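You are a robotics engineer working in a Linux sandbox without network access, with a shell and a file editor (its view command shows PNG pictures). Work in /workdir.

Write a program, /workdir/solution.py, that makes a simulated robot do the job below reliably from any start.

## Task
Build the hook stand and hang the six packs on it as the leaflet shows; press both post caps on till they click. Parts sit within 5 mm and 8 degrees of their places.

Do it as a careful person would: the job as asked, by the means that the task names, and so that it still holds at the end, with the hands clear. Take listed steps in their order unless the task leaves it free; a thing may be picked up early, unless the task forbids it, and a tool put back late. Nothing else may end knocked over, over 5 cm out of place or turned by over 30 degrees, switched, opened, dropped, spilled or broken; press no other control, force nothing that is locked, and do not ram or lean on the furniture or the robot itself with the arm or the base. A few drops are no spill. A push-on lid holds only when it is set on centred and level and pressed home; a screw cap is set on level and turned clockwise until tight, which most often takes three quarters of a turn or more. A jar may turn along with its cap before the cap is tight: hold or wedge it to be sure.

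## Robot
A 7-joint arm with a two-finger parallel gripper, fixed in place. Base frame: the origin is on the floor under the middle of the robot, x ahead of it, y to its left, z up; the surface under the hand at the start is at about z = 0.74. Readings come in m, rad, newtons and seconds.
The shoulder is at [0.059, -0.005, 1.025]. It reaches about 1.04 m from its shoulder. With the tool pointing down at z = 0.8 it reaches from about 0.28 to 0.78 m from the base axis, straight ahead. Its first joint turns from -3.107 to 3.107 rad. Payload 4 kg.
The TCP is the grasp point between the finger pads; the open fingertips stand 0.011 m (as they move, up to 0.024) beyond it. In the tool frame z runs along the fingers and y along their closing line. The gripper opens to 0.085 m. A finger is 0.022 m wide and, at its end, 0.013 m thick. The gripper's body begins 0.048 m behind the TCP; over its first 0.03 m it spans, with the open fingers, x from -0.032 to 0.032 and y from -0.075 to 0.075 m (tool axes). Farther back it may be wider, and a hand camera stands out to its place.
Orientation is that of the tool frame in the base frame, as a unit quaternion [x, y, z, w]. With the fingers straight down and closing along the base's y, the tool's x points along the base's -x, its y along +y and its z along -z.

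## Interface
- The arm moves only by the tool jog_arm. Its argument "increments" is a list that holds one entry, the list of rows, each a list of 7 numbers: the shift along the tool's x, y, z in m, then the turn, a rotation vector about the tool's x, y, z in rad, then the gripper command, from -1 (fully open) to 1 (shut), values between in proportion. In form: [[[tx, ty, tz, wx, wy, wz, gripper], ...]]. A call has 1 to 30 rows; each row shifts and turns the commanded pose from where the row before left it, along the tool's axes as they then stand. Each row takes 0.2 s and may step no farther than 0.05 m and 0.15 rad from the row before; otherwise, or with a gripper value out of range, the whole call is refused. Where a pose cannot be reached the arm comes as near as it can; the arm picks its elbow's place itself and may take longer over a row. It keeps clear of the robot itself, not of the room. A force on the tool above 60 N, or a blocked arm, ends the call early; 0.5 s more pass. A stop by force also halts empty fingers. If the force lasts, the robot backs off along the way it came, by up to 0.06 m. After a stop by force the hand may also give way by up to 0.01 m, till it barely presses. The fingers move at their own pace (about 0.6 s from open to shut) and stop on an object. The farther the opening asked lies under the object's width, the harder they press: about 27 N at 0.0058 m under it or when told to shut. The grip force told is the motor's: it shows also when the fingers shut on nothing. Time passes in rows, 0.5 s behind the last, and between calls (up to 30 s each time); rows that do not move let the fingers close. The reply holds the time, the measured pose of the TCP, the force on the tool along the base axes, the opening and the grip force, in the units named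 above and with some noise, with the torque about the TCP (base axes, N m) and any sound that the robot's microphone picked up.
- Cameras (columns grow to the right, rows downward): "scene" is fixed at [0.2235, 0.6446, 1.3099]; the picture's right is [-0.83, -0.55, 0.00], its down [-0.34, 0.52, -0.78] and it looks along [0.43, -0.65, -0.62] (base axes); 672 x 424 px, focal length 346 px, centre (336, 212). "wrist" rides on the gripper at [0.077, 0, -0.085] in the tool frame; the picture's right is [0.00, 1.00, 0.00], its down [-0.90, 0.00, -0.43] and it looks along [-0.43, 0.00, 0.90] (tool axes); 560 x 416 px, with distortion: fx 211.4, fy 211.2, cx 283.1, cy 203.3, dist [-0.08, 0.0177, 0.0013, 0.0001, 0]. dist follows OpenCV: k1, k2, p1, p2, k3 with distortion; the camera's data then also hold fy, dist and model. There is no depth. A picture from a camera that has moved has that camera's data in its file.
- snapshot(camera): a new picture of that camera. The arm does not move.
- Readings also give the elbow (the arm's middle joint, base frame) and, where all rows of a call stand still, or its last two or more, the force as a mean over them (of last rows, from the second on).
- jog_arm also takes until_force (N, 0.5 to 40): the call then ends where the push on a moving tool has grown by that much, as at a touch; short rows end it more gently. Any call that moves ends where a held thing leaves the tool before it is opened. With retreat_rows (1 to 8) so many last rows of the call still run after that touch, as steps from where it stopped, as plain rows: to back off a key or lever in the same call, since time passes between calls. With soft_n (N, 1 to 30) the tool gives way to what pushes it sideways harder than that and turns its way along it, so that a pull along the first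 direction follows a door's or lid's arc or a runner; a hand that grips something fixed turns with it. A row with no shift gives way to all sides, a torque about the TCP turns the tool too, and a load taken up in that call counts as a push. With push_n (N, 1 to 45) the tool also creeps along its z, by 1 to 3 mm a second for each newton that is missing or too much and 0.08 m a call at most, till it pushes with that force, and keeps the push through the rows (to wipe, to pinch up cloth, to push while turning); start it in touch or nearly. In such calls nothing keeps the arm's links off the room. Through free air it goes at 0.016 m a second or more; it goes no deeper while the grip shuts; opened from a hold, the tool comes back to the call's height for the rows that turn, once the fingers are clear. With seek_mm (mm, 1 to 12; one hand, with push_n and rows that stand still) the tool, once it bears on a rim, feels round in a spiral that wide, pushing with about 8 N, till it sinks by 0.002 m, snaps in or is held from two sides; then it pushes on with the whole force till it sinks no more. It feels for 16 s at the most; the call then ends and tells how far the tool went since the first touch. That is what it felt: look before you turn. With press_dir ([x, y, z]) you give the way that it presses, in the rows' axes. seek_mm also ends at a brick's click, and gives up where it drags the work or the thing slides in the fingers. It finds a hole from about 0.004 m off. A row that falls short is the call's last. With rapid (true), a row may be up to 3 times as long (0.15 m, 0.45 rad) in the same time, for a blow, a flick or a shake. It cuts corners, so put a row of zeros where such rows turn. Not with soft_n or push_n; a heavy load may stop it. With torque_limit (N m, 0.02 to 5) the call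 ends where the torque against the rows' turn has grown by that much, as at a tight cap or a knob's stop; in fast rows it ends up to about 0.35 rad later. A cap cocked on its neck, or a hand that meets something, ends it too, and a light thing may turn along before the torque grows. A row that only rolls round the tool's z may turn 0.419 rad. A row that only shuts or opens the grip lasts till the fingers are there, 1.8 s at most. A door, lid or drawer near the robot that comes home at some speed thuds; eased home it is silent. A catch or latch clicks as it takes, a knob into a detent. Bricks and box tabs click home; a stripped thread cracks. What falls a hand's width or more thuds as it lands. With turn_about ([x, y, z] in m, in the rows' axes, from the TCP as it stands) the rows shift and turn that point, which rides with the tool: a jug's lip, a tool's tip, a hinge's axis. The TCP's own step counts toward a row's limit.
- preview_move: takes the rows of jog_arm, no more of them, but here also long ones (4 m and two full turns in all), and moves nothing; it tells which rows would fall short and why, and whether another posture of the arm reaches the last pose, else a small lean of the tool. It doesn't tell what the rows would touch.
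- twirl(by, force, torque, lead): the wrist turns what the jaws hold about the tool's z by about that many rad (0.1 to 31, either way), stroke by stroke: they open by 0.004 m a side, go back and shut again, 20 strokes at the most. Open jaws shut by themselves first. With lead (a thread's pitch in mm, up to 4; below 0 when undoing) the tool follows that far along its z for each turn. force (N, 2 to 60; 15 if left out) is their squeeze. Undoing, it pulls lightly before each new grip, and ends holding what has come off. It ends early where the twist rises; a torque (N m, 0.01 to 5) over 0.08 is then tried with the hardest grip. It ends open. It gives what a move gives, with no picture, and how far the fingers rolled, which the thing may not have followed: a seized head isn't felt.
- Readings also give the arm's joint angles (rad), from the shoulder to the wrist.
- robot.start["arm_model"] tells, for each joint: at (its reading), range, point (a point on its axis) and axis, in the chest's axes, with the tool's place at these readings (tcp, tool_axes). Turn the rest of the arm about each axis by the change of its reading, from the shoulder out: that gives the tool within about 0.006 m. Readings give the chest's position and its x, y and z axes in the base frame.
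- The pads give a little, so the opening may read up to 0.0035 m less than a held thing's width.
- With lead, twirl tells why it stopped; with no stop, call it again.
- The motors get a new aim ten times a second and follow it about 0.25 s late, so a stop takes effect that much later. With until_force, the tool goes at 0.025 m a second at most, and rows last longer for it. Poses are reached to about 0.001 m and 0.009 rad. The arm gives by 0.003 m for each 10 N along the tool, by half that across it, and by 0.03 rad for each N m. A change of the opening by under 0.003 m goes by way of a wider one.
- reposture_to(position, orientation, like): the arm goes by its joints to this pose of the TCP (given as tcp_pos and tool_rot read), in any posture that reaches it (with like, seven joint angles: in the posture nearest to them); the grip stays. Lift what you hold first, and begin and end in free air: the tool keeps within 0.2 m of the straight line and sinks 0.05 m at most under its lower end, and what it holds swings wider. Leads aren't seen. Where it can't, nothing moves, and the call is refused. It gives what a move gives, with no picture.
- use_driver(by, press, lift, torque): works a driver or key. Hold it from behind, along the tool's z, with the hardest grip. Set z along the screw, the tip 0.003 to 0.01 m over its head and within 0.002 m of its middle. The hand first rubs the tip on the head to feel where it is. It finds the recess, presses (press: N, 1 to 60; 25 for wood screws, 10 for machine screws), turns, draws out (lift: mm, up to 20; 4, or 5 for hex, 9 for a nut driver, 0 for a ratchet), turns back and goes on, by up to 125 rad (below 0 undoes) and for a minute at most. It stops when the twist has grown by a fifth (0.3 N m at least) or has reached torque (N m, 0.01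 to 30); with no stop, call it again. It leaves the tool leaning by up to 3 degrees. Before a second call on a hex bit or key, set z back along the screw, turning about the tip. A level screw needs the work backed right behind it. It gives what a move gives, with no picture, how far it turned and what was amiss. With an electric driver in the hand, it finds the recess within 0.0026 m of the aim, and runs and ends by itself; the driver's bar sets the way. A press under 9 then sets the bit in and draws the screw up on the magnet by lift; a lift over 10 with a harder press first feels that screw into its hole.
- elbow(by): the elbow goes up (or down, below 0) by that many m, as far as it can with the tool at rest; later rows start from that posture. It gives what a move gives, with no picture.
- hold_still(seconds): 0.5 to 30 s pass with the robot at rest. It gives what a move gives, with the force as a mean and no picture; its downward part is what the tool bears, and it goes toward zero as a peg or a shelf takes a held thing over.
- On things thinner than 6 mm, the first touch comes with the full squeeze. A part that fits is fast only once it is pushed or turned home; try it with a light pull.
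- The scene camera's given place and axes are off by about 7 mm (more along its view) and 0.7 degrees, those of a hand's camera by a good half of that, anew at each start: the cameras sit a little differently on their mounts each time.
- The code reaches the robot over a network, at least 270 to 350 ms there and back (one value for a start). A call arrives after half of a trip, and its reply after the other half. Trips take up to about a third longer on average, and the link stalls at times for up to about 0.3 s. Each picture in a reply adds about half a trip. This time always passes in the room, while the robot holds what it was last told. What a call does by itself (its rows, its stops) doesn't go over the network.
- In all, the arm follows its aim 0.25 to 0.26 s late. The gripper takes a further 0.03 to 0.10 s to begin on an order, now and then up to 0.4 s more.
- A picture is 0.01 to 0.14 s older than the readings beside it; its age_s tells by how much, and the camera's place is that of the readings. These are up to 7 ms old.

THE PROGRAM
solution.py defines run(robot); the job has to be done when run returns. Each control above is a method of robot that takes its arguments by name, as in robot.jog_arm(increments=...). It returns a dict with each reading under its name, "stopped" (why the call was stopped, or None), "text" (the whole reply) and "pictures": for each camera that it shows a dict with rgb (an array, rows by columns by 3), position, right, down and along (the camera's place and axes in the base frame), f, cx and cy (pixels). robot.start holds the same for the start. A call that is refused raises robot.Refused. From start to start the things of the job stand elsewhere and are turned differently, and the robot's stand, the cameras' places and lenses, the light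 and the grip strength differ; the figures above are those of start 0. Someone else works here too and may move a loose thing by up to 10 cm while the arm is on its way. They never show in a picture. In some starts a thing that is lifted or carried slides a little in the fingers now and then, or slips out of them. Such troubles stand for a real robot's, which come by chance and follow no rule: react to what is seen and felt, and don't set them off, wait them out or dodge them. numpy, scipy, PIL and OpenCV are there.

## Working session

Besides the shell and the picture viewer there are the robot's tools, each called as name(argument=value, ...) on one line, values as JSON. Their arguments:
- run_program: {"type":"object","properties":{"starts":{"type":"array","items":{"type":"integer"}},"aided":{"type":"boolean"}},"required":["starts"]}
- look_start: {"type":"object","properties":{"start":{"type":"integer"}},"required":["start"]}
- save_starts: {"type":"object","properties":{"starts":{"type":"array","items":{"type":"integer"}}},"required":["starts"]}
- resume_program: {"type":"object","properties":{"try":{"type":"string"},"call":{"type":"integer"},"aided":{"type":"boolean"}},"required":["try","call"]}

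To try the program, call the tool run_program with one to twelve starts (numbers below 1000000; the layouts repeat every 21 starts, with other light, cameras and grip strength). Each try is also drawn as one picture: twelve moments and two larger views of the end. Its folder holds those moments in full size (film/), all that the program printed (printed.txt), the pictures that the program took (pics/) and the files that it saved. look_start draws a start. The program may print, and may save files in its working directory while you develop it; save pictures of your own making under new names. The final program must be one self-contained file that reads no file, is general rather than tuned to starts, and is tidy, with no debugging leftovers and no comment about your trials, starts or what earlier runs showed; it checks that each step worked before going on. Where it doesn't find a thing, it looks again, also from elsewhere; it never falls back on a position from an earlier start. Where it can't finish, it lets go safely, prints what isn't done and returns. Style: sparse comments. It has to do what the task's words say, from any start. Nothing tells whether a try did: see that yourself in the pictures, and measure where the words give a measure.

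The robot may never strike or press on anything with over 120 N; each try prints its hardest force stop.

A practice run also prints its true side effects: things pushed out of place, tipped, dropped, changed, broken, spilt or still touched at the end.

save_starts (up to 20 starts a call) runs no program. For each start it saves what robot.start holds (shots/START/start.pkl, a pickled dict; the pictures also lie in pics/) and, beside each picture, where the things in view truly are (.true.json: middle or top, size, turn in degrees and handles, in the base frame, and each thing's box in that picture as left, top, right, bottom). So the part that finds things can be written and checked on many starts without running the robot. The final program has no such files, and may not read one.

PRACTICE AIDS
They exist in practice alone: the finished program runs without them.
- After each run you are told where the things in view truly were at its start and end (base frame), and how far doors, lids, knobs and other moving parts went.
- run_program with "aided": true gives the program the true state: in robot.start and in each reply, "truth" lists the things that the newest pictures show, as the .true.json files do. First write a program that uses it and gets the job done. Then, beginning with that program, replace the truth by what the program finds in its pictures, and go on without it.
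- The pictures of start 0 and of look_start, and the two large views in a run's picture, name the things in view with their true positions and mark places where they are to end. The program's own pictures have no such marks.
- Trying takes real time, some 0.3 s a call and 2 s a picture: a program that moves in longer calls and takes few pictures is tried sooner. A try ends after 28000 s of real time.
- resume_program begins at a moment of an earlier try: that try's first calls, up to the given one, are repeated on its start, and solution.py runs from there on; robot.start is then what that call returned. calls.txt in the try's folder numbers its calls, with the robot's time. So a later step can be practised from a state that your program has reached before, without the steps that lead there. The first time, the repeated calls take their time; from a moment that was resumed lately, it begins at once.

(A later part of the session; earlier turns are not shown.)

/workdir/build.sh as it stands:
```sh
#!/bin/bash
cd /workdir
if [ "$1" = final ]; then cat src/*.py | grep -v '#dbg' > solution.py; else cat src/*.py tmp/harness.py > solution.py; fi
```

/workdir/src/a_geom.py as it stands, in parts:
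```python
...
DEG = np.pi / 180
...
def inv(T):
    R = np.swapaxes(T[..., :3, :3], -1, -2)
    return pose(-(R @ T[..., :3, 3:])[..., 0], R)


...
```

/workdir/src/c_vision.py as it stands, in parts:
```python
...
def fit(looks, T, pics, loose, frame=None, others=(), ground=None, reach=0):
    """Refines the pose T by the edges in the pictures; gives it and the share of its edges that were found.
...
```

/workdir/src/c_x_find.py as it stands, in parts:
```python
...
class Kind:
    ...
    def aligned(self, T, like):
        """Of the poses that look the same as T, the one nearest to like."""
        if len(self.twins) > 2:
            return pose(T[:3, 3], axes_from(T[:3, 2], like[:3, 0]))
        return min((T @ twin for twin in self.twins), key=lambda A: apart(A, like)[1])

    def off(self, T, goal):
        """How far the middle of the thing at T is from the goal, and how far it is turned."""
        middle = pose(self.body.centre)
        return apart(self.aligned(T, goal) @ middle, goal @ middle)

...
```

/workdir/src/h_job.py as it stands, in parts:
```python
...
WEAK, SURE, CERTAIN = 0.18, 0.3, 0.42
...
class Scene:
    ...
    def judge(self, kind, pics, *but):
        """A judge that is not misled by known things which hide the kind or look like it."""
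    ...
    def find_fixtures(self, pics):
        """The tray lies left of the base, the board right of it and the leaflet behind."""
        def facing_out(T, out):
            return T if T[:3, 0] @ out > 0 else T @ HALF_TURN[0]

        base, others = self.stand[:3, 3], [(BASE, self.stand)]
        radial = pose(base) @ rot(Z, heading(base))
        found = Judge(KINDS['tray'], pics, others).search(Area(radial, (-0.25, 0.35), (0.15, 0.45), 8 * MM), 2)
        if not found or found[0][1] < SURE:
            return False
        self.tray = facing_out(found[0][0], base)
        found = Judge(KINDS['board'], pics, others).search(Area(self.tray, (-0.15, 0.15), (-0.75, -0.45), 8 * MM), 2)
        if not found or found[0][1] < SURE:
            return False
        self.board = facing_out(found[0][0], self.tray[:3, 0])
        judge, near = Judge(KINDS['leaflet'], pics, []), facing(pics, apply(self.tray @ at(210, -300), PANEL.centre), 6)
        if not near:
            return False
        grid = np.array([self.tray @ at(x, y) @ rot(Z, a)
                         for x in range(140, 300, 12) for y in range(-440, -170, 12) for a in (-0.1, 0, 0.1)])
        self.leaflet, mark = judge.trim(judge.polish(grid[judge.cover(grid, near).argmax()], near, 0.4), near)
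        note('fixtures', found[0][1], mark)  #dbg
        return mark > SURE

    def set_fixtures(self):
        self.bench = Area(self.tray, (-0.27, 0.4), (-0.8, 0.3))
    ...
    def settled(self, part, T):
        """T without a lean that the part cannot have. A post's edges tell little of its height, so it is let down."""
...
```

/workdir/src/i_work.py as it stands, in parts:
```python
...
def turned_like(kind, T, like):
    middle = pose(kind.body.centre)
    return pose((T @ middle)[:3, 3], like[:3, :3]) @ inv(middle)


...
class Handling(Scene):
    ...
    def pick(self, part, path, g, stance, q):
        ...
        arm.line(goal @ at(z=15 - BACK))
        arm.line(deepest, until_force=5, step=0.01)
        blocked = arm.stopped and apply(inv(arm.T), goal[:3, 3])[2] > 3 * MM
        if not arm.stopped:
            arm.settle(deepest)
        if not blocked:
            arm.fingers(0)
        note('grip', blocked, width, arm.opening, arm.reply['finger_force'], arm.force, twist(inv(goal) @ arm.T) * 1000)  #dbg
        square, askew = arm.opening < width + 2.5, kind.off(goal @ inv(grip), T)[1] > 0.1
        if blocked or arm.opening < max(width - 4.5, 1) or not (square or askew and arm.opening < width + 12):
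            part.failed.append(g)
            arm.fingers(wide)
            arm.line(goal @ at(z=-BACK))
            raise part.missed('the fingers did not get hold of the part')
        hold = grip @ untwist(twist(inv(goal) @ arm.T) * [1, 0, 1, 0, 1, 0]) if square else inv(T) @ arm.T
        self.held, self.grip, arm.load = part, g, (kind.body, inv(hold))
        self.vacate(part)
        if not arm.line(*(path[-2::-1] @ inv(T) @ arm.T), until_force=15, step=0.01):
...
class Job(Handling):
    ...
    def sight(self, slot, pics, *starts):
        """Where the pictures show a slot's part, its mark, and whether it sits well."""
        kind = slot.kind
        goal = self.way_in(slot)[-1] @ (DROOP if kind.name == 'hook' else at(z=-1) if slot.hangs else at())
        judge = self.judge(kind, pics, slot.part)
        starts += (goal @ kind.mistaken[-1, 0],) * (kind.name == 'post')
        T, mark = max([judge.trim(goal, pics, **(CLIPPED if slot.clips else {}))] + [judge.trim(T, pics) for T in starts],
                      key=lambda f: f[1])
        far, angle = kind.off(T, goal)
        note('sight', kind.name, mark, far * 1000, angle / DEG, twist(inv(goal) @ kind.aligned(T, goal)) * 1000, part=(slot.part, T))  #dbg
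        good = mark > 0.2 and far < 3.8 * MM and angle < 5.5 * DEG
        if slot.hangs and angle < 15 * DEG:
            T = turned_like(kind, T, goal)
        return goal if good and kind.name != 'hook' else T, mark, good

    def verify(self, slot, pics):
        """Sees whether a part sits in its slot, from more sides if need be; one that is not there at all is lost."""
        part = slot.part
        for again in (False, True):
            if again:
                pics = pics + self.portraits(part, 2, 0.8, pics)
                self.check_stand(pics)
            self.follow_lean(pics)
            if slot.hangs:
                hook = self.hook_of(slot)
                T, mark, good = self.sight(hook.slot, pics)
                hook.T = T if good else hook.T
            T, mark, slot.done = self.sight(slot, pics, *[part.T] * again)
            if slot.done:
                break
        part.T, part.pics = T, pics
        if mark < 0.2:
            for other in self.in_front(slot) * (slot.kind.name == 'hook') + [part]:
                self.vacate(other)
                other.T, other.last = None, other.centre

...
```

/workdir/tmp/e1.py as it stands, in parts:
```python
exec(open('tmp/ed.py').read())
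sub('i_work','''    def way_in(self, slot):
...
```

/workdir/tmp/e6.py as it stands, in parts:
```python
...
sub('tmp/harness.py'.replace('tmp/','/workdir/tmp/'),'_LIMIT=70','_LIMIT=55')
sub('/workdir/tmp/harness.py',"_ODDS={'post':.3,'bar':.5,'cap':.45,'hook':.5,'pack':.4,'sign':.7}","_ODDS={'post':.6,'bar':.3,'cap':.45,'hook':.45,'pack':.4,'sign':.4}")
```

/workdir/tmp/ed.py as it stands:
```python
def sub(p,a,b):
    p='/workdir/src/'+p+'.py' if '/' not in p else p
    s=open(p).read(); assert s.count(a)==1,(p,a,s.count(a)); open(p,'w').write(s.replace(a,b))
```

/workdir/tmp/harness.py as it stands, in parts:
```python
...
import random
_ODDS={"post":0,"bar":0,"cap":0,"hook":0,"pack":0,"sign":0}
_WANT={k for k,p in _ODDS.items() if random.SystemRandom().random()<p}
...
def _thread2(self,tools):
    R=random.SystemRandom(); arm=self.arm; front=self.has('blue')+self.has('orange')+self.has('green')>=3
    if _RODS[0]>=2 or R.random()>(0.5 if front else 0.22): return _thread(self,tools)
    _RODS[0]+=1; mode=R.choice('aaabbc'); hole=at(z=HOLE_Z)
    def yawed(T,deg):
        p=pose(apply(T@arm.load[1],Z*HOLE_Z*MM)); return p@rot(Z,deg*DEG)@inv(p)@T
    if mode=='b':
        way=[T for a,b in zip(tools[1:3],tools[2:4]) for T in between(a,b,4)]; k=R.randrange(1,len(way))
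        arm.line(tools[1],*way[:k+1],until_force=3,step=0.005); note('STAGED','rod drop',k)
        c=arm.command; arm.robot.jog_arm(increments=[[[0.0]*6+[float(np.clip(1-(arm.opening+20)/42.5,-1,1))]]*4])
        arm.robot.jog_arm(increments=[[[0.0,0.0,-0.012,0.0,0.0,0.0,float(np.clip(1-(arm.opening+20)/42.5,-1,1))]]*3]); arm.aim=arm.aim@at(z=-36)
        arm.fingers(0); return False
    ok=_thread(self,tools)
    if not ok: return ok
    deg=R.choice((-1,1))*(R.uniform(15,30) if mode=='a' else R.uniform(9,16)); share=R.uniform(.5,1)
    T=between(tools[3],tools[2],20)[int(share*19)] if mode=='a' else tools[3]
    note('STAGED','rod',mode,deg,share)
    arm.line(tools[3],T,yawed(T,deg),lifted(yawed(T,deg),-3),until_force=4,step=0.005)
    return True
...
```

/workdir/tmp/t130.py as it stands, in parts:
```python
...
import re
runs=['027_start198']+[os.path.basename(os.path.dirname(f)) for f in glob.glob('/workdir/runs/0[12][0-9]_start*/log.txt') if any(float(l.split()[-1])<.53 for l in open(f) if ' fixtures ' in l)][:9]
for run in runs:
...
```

```bash
cd /workdir && sed -n 1,44p src/c_vision.py; cat src/g_grips.py; grep -n "PACK\b\|HOLE_\|^ROD" src/b_models.py
```

```text
# ---------------------------------------------------------------- pictures

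def soft(x, edge, width):
    return np.clip((x - edge) / width + 0.5, 0, 1)


# For each colour: a plain contrast that falls at its border, and how surely a pixel has it.
CONTRAST = {
    'blue': lambda r, g, b: b - r,
    'green': lambda r, g, b: g - (r + r + b) / 3,
    'orange': lambda r, g, b: r - g,
    'red': lambda r, g, b: 0.7 * r - g,
    'yellow': lambda r, g, b: (g - b) * 0.8,
    'dark': lambda r, g, b: -(r + g) / 2,
    'wood': lambda r, g, b: (r - b) - 0.25 * r,
}
MATCH = {
    'blue': lambda r, g, b: soft((b - r) / (b + 15), 0.27, 0.2) * soft((b - g) / (b + 15), 0.15, 0.15),
    'green': lambda r, g, b: soft((g - np.maximum(r, b)) / (g + 15), 0.15, 0.16),
    'orange': lambda r, g, b: soft((r - g - 0.6 * (g - b)) / (r + 15), 0.135, 0.08) * soft((g - b) / (r + 15), 0.12, 0.08),
    'blue print': lambda r, g, b: soft((b - r) / (b + 15), 0.12, 0.12),
    'green print': lambda r, g, b: soft((g - r) / (g + 15), 0.04, 0.08) * soft((g - b) / (g + 15), 0.05, 0.06),
    'orange print': lambda r, g, b: soft((r - g) / (r + 15), 0.16, 0.1) * soft((r - g) / (np.abs(r - b) + 4), 0.5, 0.08),
    'red': lambda r, g, b: soft((r - g) / (r + 15), 0.42, 0.2) * (1 - soft((g - b) / (r + 15), 0.14, 0.08)),
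    'yellow': lambda r, g, b: soft((g - b - 1.5 * np.maximum(r - g, 0)) / (g + 15), 0.27, 0.12)
    * soft((r - g + 0.2 * (g - b)) / (g + 15), -0.05, 0.06),
    'dark': lambda r, g, b: (1 - soft(r, 95, 40)) * (1 - soft(np.abs(r - b) + np.abs(r - g), 42, 20)),
    'slate': lambda r, g, b: (1 - soft(r, 140, 40)) * (1 - soft(np.abs(r - b) + np.abs(r - g), 18, 14)),
    'wood': lambda r, g, b: soft((r - b) / (r + 10), 0.3, 0.12) * (1 - soft(np.abs((r - g) / (r + 10) - 0.21), 0.15, 0.06)),
    'paper': lambda r, g, b: soft(b / (r + 1), 0.89, 0.05) * soft(g, 95, 40),
}
VIVID = ('blue', 'green', 'orange', 'red', 'yellow')
HANDS = {}
RANDOM = np.random.default_rng(0)


def hand_shape(opening):
    key = int(round(opening))
    if key not in HANDS:
        HANDS[key] = Shape(hand_solids(key), step=0, patch=0)
    return HANDS[key]




# ---------------------------------------------------------------- grips

LOOSE = 4


class Grips:
    """The ways to hold a shape, as tool poses in its frame.

    A family gives the points to hold, the closing line, the width there, the turns in degrees about that line,
    how far the fingertips go past the point, and a cost. From a cost of LOOSE on, a grip is only good for moving.
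    """

    def __init__(self, shape, *families):
        rows = []
        for points, closing, width, angles, depths, cost in families:
            down = Y if closing[2] else -Z
            for (k, point), angle, (j, depth), side in itertools.product(enumerate(points), angles, enumerate(depths), (1, -1)):
                z, y = turn(closing * angle * DEG) @ down, closing * side
                T = pose((point + z * (depth - finger_tip(width))) * MM, np.c_[np.cross(y, z), y, z])
                way_in = np.array([T @ at(z=-back) for back in (0, 15, 35)])
                if gap(hand_cloud(width + 8), way_in, [(shape, np.eye(4))]).min() > 2 * MM and (
                        gap(hand_cloud(width + 1), T[None], [(shape, np.eye(4))])[0] > 0.2 * MM):
                    rows.append((T, width, cost + 0.25 * (k + j) + 0.6 * abs(angle) * DEG * (cost < LOOSE), cost >= LOOSE))
        self.T, self.width, self.cost, self.loose = map(np.array, zip(*rows))


def both_ways(*angles):
    return sorted({s * a for a in angles for s in (1, -1)})


def bites(angle, *reaches):
    """The depths at which the corner of a slanting fingertip gets that far past the middle of a rod."""
    return (np.array(reaches) - 11 * abs(np.cos(angle * DEG))) / np.sin(angle * DEG)


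PACK_GRIPS = Grips(PACK, ([(0, 0, 56), (0, 0, 44), (0, 0, 33)], X, 50,
                          (0, 10, 20, 25, 30, 35, 40, 50, 60, 75, 90, 110, 180), (14, 8, 3), 0),
                   ([(0, 0, 64)], X, 50, (0, 10, 20, 25), (6, 3.5), 0.7),
                   ([(0, -4, 48), (0, -4, 33)], X, 50, (30, 40, 50, 60, 120, 130, 140, 150), (4,), 0.7),
                   ([(0, 0, 20), (0, 0, 10)], X, 50, (45, 60, 75, 90, 110, 130), (8, 3), 1),
                   ([(0, 0, 52), (0, 0, 38)], Y, 20, (0, 10, 20, 30, 45, 60, 90, 120), (14, 6), 0.8))
GRIPS = {
    'post': Grips(POST, ([(0, 0, 138), (0, 0, 115)], X, 16, (0, 15, 30, 45, 60, 75, 90), (12, 6), 0),
                  *[([(0, 0, 125), (0, 0, 85)], X, 16, [a], bites(a, 6, 4), 1.5) for a in (90, 75, 60, 45)],
                  *[([(0, 0, z) for z in heights], X, width, [a], bites(a, 6, 4, 2), cost) for a in (40, 65, 90, 115, 140)
                    for heights, width, cost in (((85, 130, 35, 12), 16, 5), ((172,), 10, 6))]),
    'bar': Grips(BAR, ([(0, 0, 14), (40, 0, 14)], Y, 6, both_ways(0, 15, 30, 45), (9, 4), 0),
                 ([(20, 0, 14.5), (60, 0, 14.5)], Z, 29, both_ways(0, 20, 40, 140, 160, 180), (8, 3, 1), 2),
                 ([(20, 0, 25), (60, 0, 25)], Y, 6, both_ways(0, 20, 40), (5,), 4)),
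    'cap': Grips(CAP, ([(0, 0, 11)], X, 22, (0, 15, 30, 45, 55, 90, 125, 135), (7, 4, 1), 0),
                 ([(0, 0, 7)], X, 22, (125, 135, 145, 180), (4, 1, -2), 4)),
    'hook': Grips(HOOK, ([(0, 0, 22), (0, 0, 25)], Y, 12.8, both_ways(0, 15, 30, 45), (7, 3), 0),
                  *[([(s * 4, 0, z)], Y, 12.8, s * np.array(angles), (7, 3), 0.3) for s in (-1, 1)
                    for z, angles in ((16, (30, 40, 50)), (21, (45, 60, 75)), (25, (75, 90, 105, 120)))],
                  ([(0, 0, 30)], X, 19, both_ways(0, 15, 30, 45), (10,), 2),
                  *[([(s * 6.5, 0, 24)], Y, 12.8, [s * 135], (7, 3), 4) for s in (-1, 1)],
                  ([(0, 0, 20.5)], Z, 41, both_ways(60, 75, 90, 105, 120), (5,), 4),
                  *[([(0, -30, 8), (0, -55, 8), (0, -78, 8)], way, 5,
                     both_ways(*angles) if way[2] else both_ways(*np.subtract(angles, 90), 180), (depth,), 5)
                    for way in (X, Z, unit(X + Z), unit(X - Z))
                    for angles, depth in (((90,), 1), ((70, 110), -2), ((45, 135), -7))],
                  ([(0, -97, 13)], X, 5, (20, 40, 60), (1, -4), 5.5)),
    'sign': Grips(SIGN, ([(0, 0, 80), (30, 0, 80)], Y, 4, both_ways(0, 15, 30, 45), (12,), 0),
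                  ([(40, 0, 14), (40, 0, 19)], X, 20, both_ways(45, 55, 65, 75, 90, 110, 130), (2, -1, -4), 4)),
    'blue': PACK_GRIPS, 'orange': PACK_GRIPS, 'green': PACK_GRIPS}
BACK = 60


def hold_costs(arm, paths, grips, widths, things, skip=False, need=1.5 * MM):
    """For each path of a part and each grip, the cost of holding it along the path and the angles at its end.

    The open hand must also get away backwards from the end. The cost is inf where this cannot be done, and for the
    grips to skip.
    """
    tools = (paths[:, None] @ grips[None, :, None]).reshape(-1, paths.shape[1], 4, 4)
    width, end = np.tile(widths, len(paths)), tools[:, -1]
    far = np.linalg.norm(end[:, :3, 3] - arm.kin.hand * end[:, :3, 2] - arm.kin.shoulder, axis=1)
    least = np.where((end[:, 2, 2] > 0.05) | (far > arm.kin.upper + arm.kin.fore) | np.resize(skip, len(end)), -1, 12 * MM)
    checks = [(end, 8, 0), (end, 0, 0), (end @ at(z=-20), 8, 0), (end @ at(z=-40), 10, 2 * MM), (end @ at(z=-BACK), 12, 5 * MM)]
    for poses, wider, spare in checks + [(tools[:, k], 0, 0) for k in range(paths.shape[1] - 1)]:
        for w in np.unique(width[least > need]):
            some = np.nonzero((least > need) & (width == w))[0]
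            least[some] = np.minimum(least[some], gap(hand_cloud(w + wider), poses[some], things + COLUMN, 12 * MM + spare) - spare)
    cost, angles = np.full(len(end), np.inf), np.zeros((len(end), 7))
    some = np.nonzero(least > need)[0]
    if len(some):
        q, strain = arm.kin.postures(end[some], arm.q, 2)
        i, k = np.nonzero(np.isfinite(strain))
        if len(i):
            chain = [q[i, k]]
            for poses in (end @ at(z=-BACK), tools[:, 0]):
                near, reached = arm.kin.solve(poses[some[i]], q[i, k], 5, relax=False)
                strain[i, k] += np.where(reached & (np.abs(near - q[i, k]).max(1) < 0.8), 0.5 * arm.kin.strain(near), np.inf)
                chain.append(near)
            room = arm_gap(arm.kin.forward(np.concatenate(chain))[1], things + MAST).reshape(3, -1).min(0)
            strain[i, k] += np.where(room > 6 * MM, 0, np.inf)
        lean = np.arccos(np.clip(-end[some, 2, 2], -1, 1))
        cost[some] = 0.6 * strain.min(1) + 0.8 * lean ** 2 + 3 * np.exp(-(least[some] - need) / (1.7 * MM))
        angles[some] = q[np.arange(len(some)), strain.argmin(1)]
    return cost.reshape(len(paths), -1), angles.reshape(len(paths), -1, 7)
116:HOLE_Z, HOLE_RADIUS, ROD_RADIUS = 83, 7, 2.5
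117:ROD = np.array([[0, -6.4, 8], [0, -88.4, 8], [0, -100.5, 15]])
133:PACK = Shape([box(25, 10, (0, 66)), box(25, 1, (66, 98))],
134:             [m for s in (-1, 1) for m in ring_marks((0, s, HOLE_Z), HOLE_RADIUS, s * Y)
136:             paint=lambda p, n: 1.0 - (np.abs(n[:, 1]) > 0.9) * ((p[:, 2] < 66) | (np.hypot(p[:, 0], p[:, 2] - HOLE_Z) < HOLE_RADIUS)))
```

```bash
cd /workdir && cp -r src tmp/src_bak15 && python3 - <<'E'
exec(open('tmp/ed.py').read())
sub('h_job',"""        return mark > SURE

    def set_fixtures""","""        return mark > SURE or judge.fit(self.leaflet, near)[1] > 0.55

    def set_fixtures""")
sub('i_work',"""        if slot.hangs and angle < 15 * DEG:
            T = turned_like(kind, T, goal)
        return goal if good and kind.name != 'hook' else T, mark, good
""","""        if slot.hangs:
            T = self.settled(slot.part, kind.aligned(T, goal))
        return goal if good and kind.name != 'hook' else T, mark, good
""")
E
sed -n '/STAGED rod drop 6/,$p' runs/027_start211/log.txt | grep -v " lean \| sight hook" | cut -c1-170 | head -70
```

```text
860 1868s c132 w22 STAGED rod drop 6 
865 1876s c135 w22 TROUBLE no free way for the arm stopped in row 3: the force on the tool changed by as much as was asked; the commanded pose now lies on the row's line,
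874 1898s c142 w22 review 
885 1917s c143 w23 sight blue 0.66 2.75 1.90 [-0.7 2.9 -0.7 6.9 25.5 20.1]  <err 0.4,-1.4,0.4 t2/1>
893 1930s c144 w23 sight orange 0.81 2.03 0.92 [-0.1 2.5 -0.8 12.6 -0.9 10.0]  <err 0.2,-0.7,-0.9 t1/1>
900 1943s c145 w23 sight green 0.81 0.70 0.95 [-0.5 0.6 -0.7 14.0 8.2 2.8]  <err -0.4,-1.1,-0.0 t1/1>
900 1943s c145 w23 site blue 0.11 inf 
908 1959s c146 w23 inspect blue 0.14 0.18 True  <err 21.2,-2.8,5.1 t93/1>
915 1970s c146 w23 inspect blue 0.15 0.69 True  <err 0.6,-1.0,-1.0 t0/1>
915 1970s c146 w23 TROUBLE a pack hangs out of place None 
916 1973s c146 w23 review 
924 1986s c147 w23 sight blue 0.87 2.76 1.78 [-0.7 3.3 -0.9 16.3 24.5 10.3]  <err 0.7,-1.2,-0.2 t2/1>
924 1986s c147 w23 sight blue 0.71 9.21 1.54 [-0.1 -8.1 0.3 22.3 0.1 -15.0]  <err 1.1,-0.4,1.0 t1/1>
932 2010s c148 w24 stand 0.88 0.59 [-0.124 0.471 0.006 -0.007 -0.000 0.835] 
932 2010s c148 w24 sight blue 0.69 9.95 1.98 [-0.5 -8.8 -1.2 22.8 14.0 -22.0]  <err 0.6,-0.5,-0.5 t2/1>
940 2028s c150 w24 sight orange 0.82 2.00 0.46 [-0.2 2.3 -0.3 6.0 3.6 3.9]  <err 0.1,-0.9,-0.2 t0/1>
949 2045s c150 w24 sight green 0.77 0.42 0.67 [-0.4 0.4 -0.2 9.9 1.3 6.0]  <err -0.4,-0.7,0.7 t1/1>
949 2045s c150 w24 --- the front blue pack 
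949 2045s c150 w24 move blue True 
949 2045s c152 w24 plan blue 2.86 1 True 318 0.00 
954 2058s c153 w24 pick blue 1 0.87 [2.5 7.7] [-1.4 0.9 0.1 21.9 16.7 -19.0]  <err 0.5,-0.6,-0.4 t2/1>
959 2067s c153 w24 grip None 50 50.50 40.50 [0.200 -0.200 0.300] [-0.2 0.3 -0.3 1.8 0.3 5.6] 
965 2081s c153 w25 in hand 0.66 0.66 [0.4 -0.0 0.3 0.4 11.1 0.3]  <err 0.3,-1.2,0.4 t1/2>
967 2086s c153 w25 set down stopped in row 8: the force on the tool changed by as much as was asked; the commanded pose now lies on the row's line, as far along as the to
970 2091s c153 w25 review 
979 2106s c154 w25 sight blue 0.86 2.55 1.86 [-0.8 3.1 -0.9 16.0 25.6 11.9]  <err 0.4,-1.1,-0.2 t2/1>
986 2120s c155 w25 sight orange 0.79 1.95 0.80 [-0.4 2.1 -0.6 4.8 1.9 13.0]  <err 0.2,-1.1,-0.7 t0/1>
993 2133s c155 w25 sight green 0.81 0.62 0.73 [-0.5 0.5 -0.6 11.2 4.6 3.8]  <err -0.3,-0.9,0.2 t1/1>
993 2133s c155 w25 --- the front blue pack 
1001 2152s c156 w25 inspect blue 0.53 0.53 True  <err 0.2,-1.3,-0.0 t0/0>
1001 2152s c156 w25 neighbour sign 0.73 0.88  <err 0.8,-1.1,1.0 t4/0>
1001 2152s c157 w25 plan blue 0.51 1 False 104 0.18 
1006 2161s c158 w26 pick blue 1 0.72 [0.2 8.9] [0.3 -0.2 -0.0 -5.2 0.4 -2.8]  <err 0.2,-1.0,-0.0 t0/0>
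1010 2168s c158 w26 grip None 50 50.80 39.20 [0.4 1.2 1.8] [0.1 0.2 -0.9 -4.0 -2.0 1.3] 
1016 2182s c159 w26 in hand 0.83 0.83 [0.0 0.0 0.2 0.4 -4.9 -0.1]  <err -0.2,-1.2,-0.5 t0/0>
1016 2182s c159 w26 stand 0.88 0.43 [-0.016 0.382 -0.002 0.001 0.001 -0.327] 
1021 2191s c159 w26 thread False [0.788 0.587 0.097] [-1.200 -0.400 -1.200] 
1033 2211s c159 w26 sight blue 0.64 1.66 2.65 [-1.3 2.4 -0.4 17.1 36.5 -22.6]  <err -0.0,-0.8,-0.6 t2/2>
1033 2211s c160 w26 sight blue 0.73 2.33 1.54 [-1.0 2.8 -1.1 14.6 19.7 -10.8]  <err 0.3,-0.6,-0.5 t1/1>
1033 2211s c160 w26 sight orange 0.79 1.92 1.14 [0.9 2.4 -0.9 19.0 -2.1 5.7]  <err 0.1,-1.2,-0.0 t1/1>
1033 2211s c160 w26 --- the front orange pack 
1041 2234s c161 w27 inspect orange 0.77 0.77 True  <err 0.5,-1.0,-0.0 t0/0>
1041 2234s c162 w27 plan orange 2.38 170 False 38 0.77 
1046 2243s c162 w27 pick orange 170 0.75 [0.2 4.6] [-0.0 0.2 0.0 2.7 -0.5 0.9]  <err 0.4,-1.1,0.0 t0/0>
1051 2252s c162 w27 grip None 50 48.90 40.10 [-0.600 0.100 0.500] [0.3 0.3 0.2 7.9 -4.1 0.4] 
1056 2260s c163 w27 in hand 0.26 0.62 [0.7 -0.0 3.7 0.2 -9.3 0.2]  <err -1.4,-0.5,-1.4 t1/1>
1056 2260s c163 w27 stand 0.85 0.64 [-0.6 0.2 -0.0 -0.0 0.0 1.8] 
1060 2268s c163 w27 thread False [-0.196 0.230 -0.864] [1.100 0.200 -0.700] 
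1072 2291s c164 w27 sight orange 0.79 3.13 1.72 [0.6 3.9 -0.2 16.4 -22.2 -11.8]  <err 0.2,-1.1,-0.5 t2/2>
1072 2291s c164 w27 sight blue 0.72 2.26 2.07 [0.3 2.1 -1.2 5.1 -7.0 -35.0]  <err 0.6,-0.5,-0.5 t0/2>
1072 2291s c164 w27 sight orange 0.60 1.73 1.45 [0.2 2.0 -1.0 13.1 -12.1 18.0]  <err 0.3,-0.5,-0.2 t1/1>
1072 2291s c164 w27 sight green 0.63 2.18 1.12 [1.1 0.8 -1.2 12.6 14.7 2.9]  <err -0.0,-1.7,-0.4 t1/1>
1072 2291s c164 w27 sight blue 0.46 1.80 1.56 [-0.0 2.1 -0.8 11.1 1.3 -24.9]  <err 0.4,-0.3,-0.8 t1/2>
1072 2291s c164 w27 --- the front green pack 
1080 2316s c165 w27 inspect green 0.67 0.67 True  <err 0.3,-1.3,-0.1 t26/25>
1080 2316s c166 w27 plan green 4.93 64 False 22 0.82 
1086 2338s c166 w28 pick green 64 0.77 [0.3 15.2] [0.2 0.1 0.1 2.8 1.6 16.6]  <err 0.0,-1.1,-0.0 t26/25>
1091 2347s c166 w28 grip None 50 49.30 40.50 [0.300 -0.900 0.200] [0.3 0.3 -0.0 2.3 1.0 3.4] 
1092 2350s c166 w28 TROUBLE the part cannot be put there as it is held None 
1099 2364s c167 w28 in hand 0.69 0.69 [-0.1 0.0 -0.2 0.0 -8.1 0.0]  <err 0.0,-1.0,0.5 t0/0>
1101 2369s c167 w28 set down stopped in row 7: the force on the tool changed by as much as was asked; the commanded pose now lies on the row's line, as far along as the t
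1104 2374s c167 w28 review 
1113 2389s c168 w28 sight blue 0.87 2.79 1.99 [-0.8 3.5 -1.0 19.3 27.6 8.3]  <err 0.5,-1.3,-0.5 t2/2>
1113 2389s c168 w28 sight blue 0.65 2.40 2.35 [-1.0 3.4 -0.7 24.5 32.5 -5.2]  <err 0.4,-0.8,-1.3 t2/2>
1121 2404s c169 w28 sight orange 0.81 2.07 0.79 [-0.2 2.7 0.1 13.5 2.1 2.0]  <err 0.3,-1.0,0.7 t1/1>
1121 2404s c169 w28 sight orange 0.75 4.08 1.99 [0.3 5.3 0.5 27.2 -21.5 -1.6]  <err 0.4,-1.0,0.1 t2/2>
1129 2426s c170 w29 stand 0.87 0.46 [-0.047 0.387 -0.006 -0.009 0.002 0.544] 
1129 2426s c171 w29 sight orange 0.73 3.73 1.75 [0.4 4.7 0.2 21.7 -19.4 -9.1]  <err 0.1,-1.1,-0.0 t2/2>
1137 2442s c172 w29 sight green 0.81 0.29 1.20 [0.2 0.6 -0.1 12.8 -9.7 -13.5]  <err -0.6,-0.3,0.8 t1/1>
1137 2442s c172 w29 site green 0.07 0.07 
```

```bash
cd /workdir && for s in 196:486 197:734 203:621 201:567; do echo == $s; grep -B7 -A1 " ${s#*:}s .*TROUBLE" runs/027_start${s%:*}/log.txt | cut -c1-170; done; grep -B6 -A8 thud runs/027_start197/log.txt | cut -c1-170
```

```text
== 196:486
206 454s c47 w6 sight cap 0.85 1.18 0.35 [0.1 -0.2 -1.2 4.7 4.1 0.0]  <err 0.5,1.4,-0.8 t0/0>
206 454s c47 w6 --- a post cap 
213 468s c48 w6 inspect cap 0.81 0.82 True  <err -0.0,1.2,-0.0 t0/0>
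213 468s c48 w6 neighbour orange 0.78 0.43  <err 0.3,1.7,-0.0 t0/0>
213 468s c50 w6 plan cap 1.35 11 False 36 0.19 
217 476s c50 w7 pick cap 11 0.88 [0.269 0.320] [-0.2 -0.1 -0.0 0.5 0.0 2.7]  <err -0.1,1.0,-0.0 t0/0>
221 483s c50 w7 grip None 22 0.00 16.80 [0.200 0.000 0.300] [0.3 0.1 0.1 -4.6 7.6 -4.0] 
223 486s c50 w7 TROUBLE the fingers did not get hold of the part None 
224 487s c50 w7 review 
== 197:734
326 697s c65 w9 --- a hook 
334 716s c66 w10 inspect hook 0.65 0.50 True  <err 1.4,-0.3,-0.3 t7/4>
334 716s c66 w10 neighbour blue 0.71 0.97  <err 0.3,-0.8,0.6 t0/0>
334 716s c66 w10 neighbour orange 0.63 0.39  <err 0.8,-0.7,-0.0 t0/0>
334 716s c66 w10 plan hook 2.27 39 False 56 1.06 
339 724s c66 w10 pick hook 39 0.65 [2.7 61.2] [0.1 0.0 -0.0 -0.3 1.9 -0.3]  <err 1.5,-0.2,-0.3 t6/4>
343 732s c66 w10 grip None 12.80 6.10 20.50 [-0.1 0.7 1.6] [-0.4 -0.7 -1.5 2.8 1.5 -1.8] 
345 734s c66 w10 TROUBLE the fingers did not get hold of the part None 
346 736s c66 w10 review 
== 203:621
267 582s c54 w8 --- a hook 
276 598s c55 w8 inspect hook 0.56 0.56 True  <err 0.8,2.0,-0.6 t90/90>
276 598s c55 w8 neighbour blue 0.66 0.24  <err 1.3,0.9,0.0 t0/0>
276 598s c55 w8 neighbour hook 0.51 0.83  <err 2.5,-0.3,-0.1 t90/90>
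276 598s c55 w8 plan hook 6.51 63 True 43 1.01 
282 610s c56 w8 pick hook 63 0.68 [0.7 25.5] [-0.5 -0.0 0.1 0.6 11.8 1.8]  <err 0.8,2.0,-0.5 t91/90>
287 618s c56 w8 grip None 12.80 0.10 27.40 [0.400 1.400 -0.400] [0.0 -0.4 -0.8 -3.1 0.9 -1.4] 
289 621s c56 w8 TROUBLE the fingers did not get hold of the part None 
290 622s c56 w8 review 
== 201:567
209 494s c46 w7 stand anew 0.90 [0.122 0.144 -0.007 -0.005 -0.005 -0.217] 
213 505s c46 w7 in hand 0.71 0.71 [-0.043 -0.004 -0.014 0.054 -0.834 -0.003]  <err 0.0,1.4,-0.4 t0/88>
215 510s c46 w7 in 0 True [-9.2 -0.5 1.2 4.1 -30.8 10.9] [-0.300 -0.500 -0.100] False 
217 528s c46 w7 seek None 8.52 [0.5 0.4 2.6] False 
222 534s c46 w7 in hand 0.16 0.61 [-1.7 -0.0 -0.1 0.1 -3.0 -0.0]  <err -0.5,1.3,-0.3 t0/89>
222 534s c46 w7 stand 0.00 0.00 [0.000 0.000 0.000 0.000 0.000 -0.000] 
235 567s c47 w8 stand anew 0.88 [0.355 0.251 -0.010 -0.005 -0.004 -0.241] 
235 567s c47 w8 TROUBLE the part does not go in None 
241 578s c47 w8 in hand 0.73 0.74 [-0.244 0.002 -0.037 -0.012 -1.418 0.004]  <err -0.8,1.6,0.2 t90/1>
256 562s c59 w8 plan hook 1.25 11 False 49 0.99 
260 568s c60 w8 pick hook 11 0.70 [0.3 8.0] [0.0 -0.1 0.0 0.7 0.9 -1.6]  <err 0.3,-0.1,-0.4 t4/4>
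265 576s c60 w8 grip None 12.80 12.50 21.90 [0.100 0.500 -0.400] [-0.1 0.7 0.3 -4.5 -3.8 4.3] 
270 587s c60 w8 in hand 0.28 0.41 [-4.9 -0.0 29.1 0.6 -95.5 0.9]  <err -2.6,5.4,-19.2 t6/9>
270 587s c60 w8 stand 0.91 0.17 [0.107 -0.126 -0.002 -0.000 -0.001 -0.007] 
274 596s c60 w8 in 0 True [-0.2 -1.3 1.2 3.2 -2.8 0.4] [0.500 0.100 -0.200] False 
275 597s c60 w8 !! jog_arm thud None 
286 616s c61 w8 lean 0.71 [-0.5 39.4 172.0] 
286 616s c61 w8 sight hook 0.00 0.61 0.25 [-0.1 0.6 0.0 2.1 0.4 3.9]  <err -89.6,-17.8,166.5 t3/90>
292 628s c61 w9 stand 0.88 0.40 [0.348 -0.183 -0.006 -0.004 0.009 -0.377] 
292 628s c62 w9 lean 0.65 [-0.4 39.3 172.0] 
292 628s c62 w9 sight hook 0.00 0.72 0.20 [-0.3 0.7 0.2 3.4 0.4 0.4]  <err -89.6,-17.4,166.6 t3/90>
292 628s c62 w9 review 
292 628s c62 w9 --- a hook 
299 645s c63 w9 inspect hook 0.60 0.58 True  <err 2.1,-0.5,-0.3 t4/4>
```

```bash
cd /workdir && python3 - <<'E'
exec(open('tmp/ed.py').read())
sub('i_work',"""        square, askew = arm.opening < width + 2.5, kind.off(goal @ inv(grip), T)[1] > 0.1
""","""        square = arm.opening < width + 2.5
        askew = kind.off(goal @ inv(grip), T)[1] > 0.1 or part.slot and part.slot.hangs
""")
import glob,re,collections,numpy as np
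D=collections.defaultdict(list)
for f in glob.glob('runs/0[12][0-9]_start*/log.txt'):
    if int(f.split('/')[1][:3])<17: continue
    for l in open(f):
        w=l.split()
        if len(w)<6: continue
        k=w[4]
        try:
            if k=='base': D['base'].append(float(w[5]))
            elif k=='fixtures': D['board'].append(float(w[5]))
            elif k=='sight': D['sight '+w[5]].append(float(w[6]))
            elif k=='pick': D['pick '+w[5]].append(float(w[7]))
            elif k=='lean': D['lean'].append(float(w[5]))
            elif k=='stand' and w[5]!='anew': D['stand'].append(float(w[5]))
            elif k in ('sign','blue','green','orange','cap','bar','hook'):
                n={'sign':1,'bar':1,'hook':3}.get(k,2); v=[float(x) for x in w[5:5+n]]+[0]*3; D['survey '+k].append(v[n-1])
        except ValueError: pass
for k in sorted(D): v=np.sort(D[k]); print(k.ljust(14),len(v),v[:7],np.percentile(v,[5,50]).round(2))
E
```

```text
base           70 [0.57 0.59 0.63 0.63 0.65 0.66 0.66] [0.64 0.83]
board          72 [0.73 0.74 0.77 0.77 0.78 0.8  0.82] [0.78 0.9 ]
lean           2009 [0.32 0.33 0.33 0.35 0.36 0.37 0.37] [0.46 0.6 ]
pick bar       93 [0.02 0.34 0.36 0.5  0.54 0.55 0.56] [0.55 0.67]
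pick blue      188 [0.49 0.54 0.57 0.57 0.58 0.58 0.58] [0.6  0.79]
pick cap       173 [0.   0.   0.58 0.61 0.63 0.64 0.66] [0.68 0.84]
pick green     172 [0.44 0.45 0.45 0.48 0.49 0.49 0.49] [0.51 0.71]
pick hook      330 [0.1  0.21 0.35 0.39 0.41 0.41 0.42] [0.53 0.65]
pick orange    145 [0.63 0.63 0.63 0.63 0.64 0.64 0.65] [0.66 0.77]
pick post      191 [0.02 0.17 0.35 0.39 0.42 0.45 0.48] [0.54 0.69]
pick sign      89 [0.   0.26 0.46 0.49 0.52 0.52 0.58] [0.52 0.97]
sight bar      65 [0.63 0.64 0.66 0.66 0.67 0.69 0.69] [0.66 0.79]
sight blue     748 [0.   0.   0.   0.   0.   0.   0.12] [0.5  0.69]
sight cap      129 [0.   0.   0.45 0.51 0.55 0.56 0.56] [0.56 0.78]
sight green    530 [0.08 0.25 0.39 0.44 0.46 0.46 0.47] [0.52 0.69]
sight hook     1841 [0.   0.   0.   0.   0.   0.   0.02] [0.38 0.57]
sight orange   739 [0.   0.   0.   0.07 0.11 0.12 0.18] [0.61 0.79]
sight post     135 [0.37 0.38 0.39 0.39 0.4  0.4  0.4 ] [0.4  0.45]
sight sign     99 [0.56 0.58 0.59 0.59 0.65 0.65 0.66] [0.65 0.78]
stand          1022 [0. 0. 0. 0. 0. 0. 0.] [0.81 0.91]
survey bar     69 [0.7  0.7  0.71 0.72 0.72 0.73 0.74] [0.72 0.83]
survey blue    69 [0.38 0.38 0.41 0.42 0.46 0.47 0.47] [0.44 0.66]
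survey cap     69 [0.12 0.55 0.55 0.58 0.58 0.58 0.59] [0.58 0.74]
survey green   69 [0.48 0.49 0.52 0.53 0.53 0.56 0.56] [0.53 0.64]
survey hook    69 [0.24 0.25 0.28 0.31 0.33 0.35 0.35] [0.32 0.5 ]
survey orange  69 [0.1  0.61 0.61 0.63 0.65 0.65 0.66] [0.64 0.72]
survey sign    69 [0.6  0.65 0.65 0.66 0.67 0.68 0.69] [0.66 0.76]
```

```bash
cd /workdir && python3 - <<'E'
exec(open('tmp/ed.py').read())
sub('h_job',"near)[1] > 0.55\n\n    def set_fixtures","near)[1] > 0.4\n\n    def set_fixtures")
sub('/workdir/tmp/harness.py',"'aaabbc'","'abbccc'")
sub('/workdir/tmp/harness.py','_ODDS={"post":0,"bar":0,"cap":0,"hook":0,"pack":0,"sign":0}','_ODDS={"post":.15,"bar":.15,"cap":.15,"hook":.25,"pack":.15,"sign":.35}')
sub('/workdir/tmp/harness.py',"R.uniform(9,16)","R.uniform(6,15)")
E
./build.sh && python3 -c "import ast;ast.parse(open('solution.py').read())"
```

```text
(no output)
```

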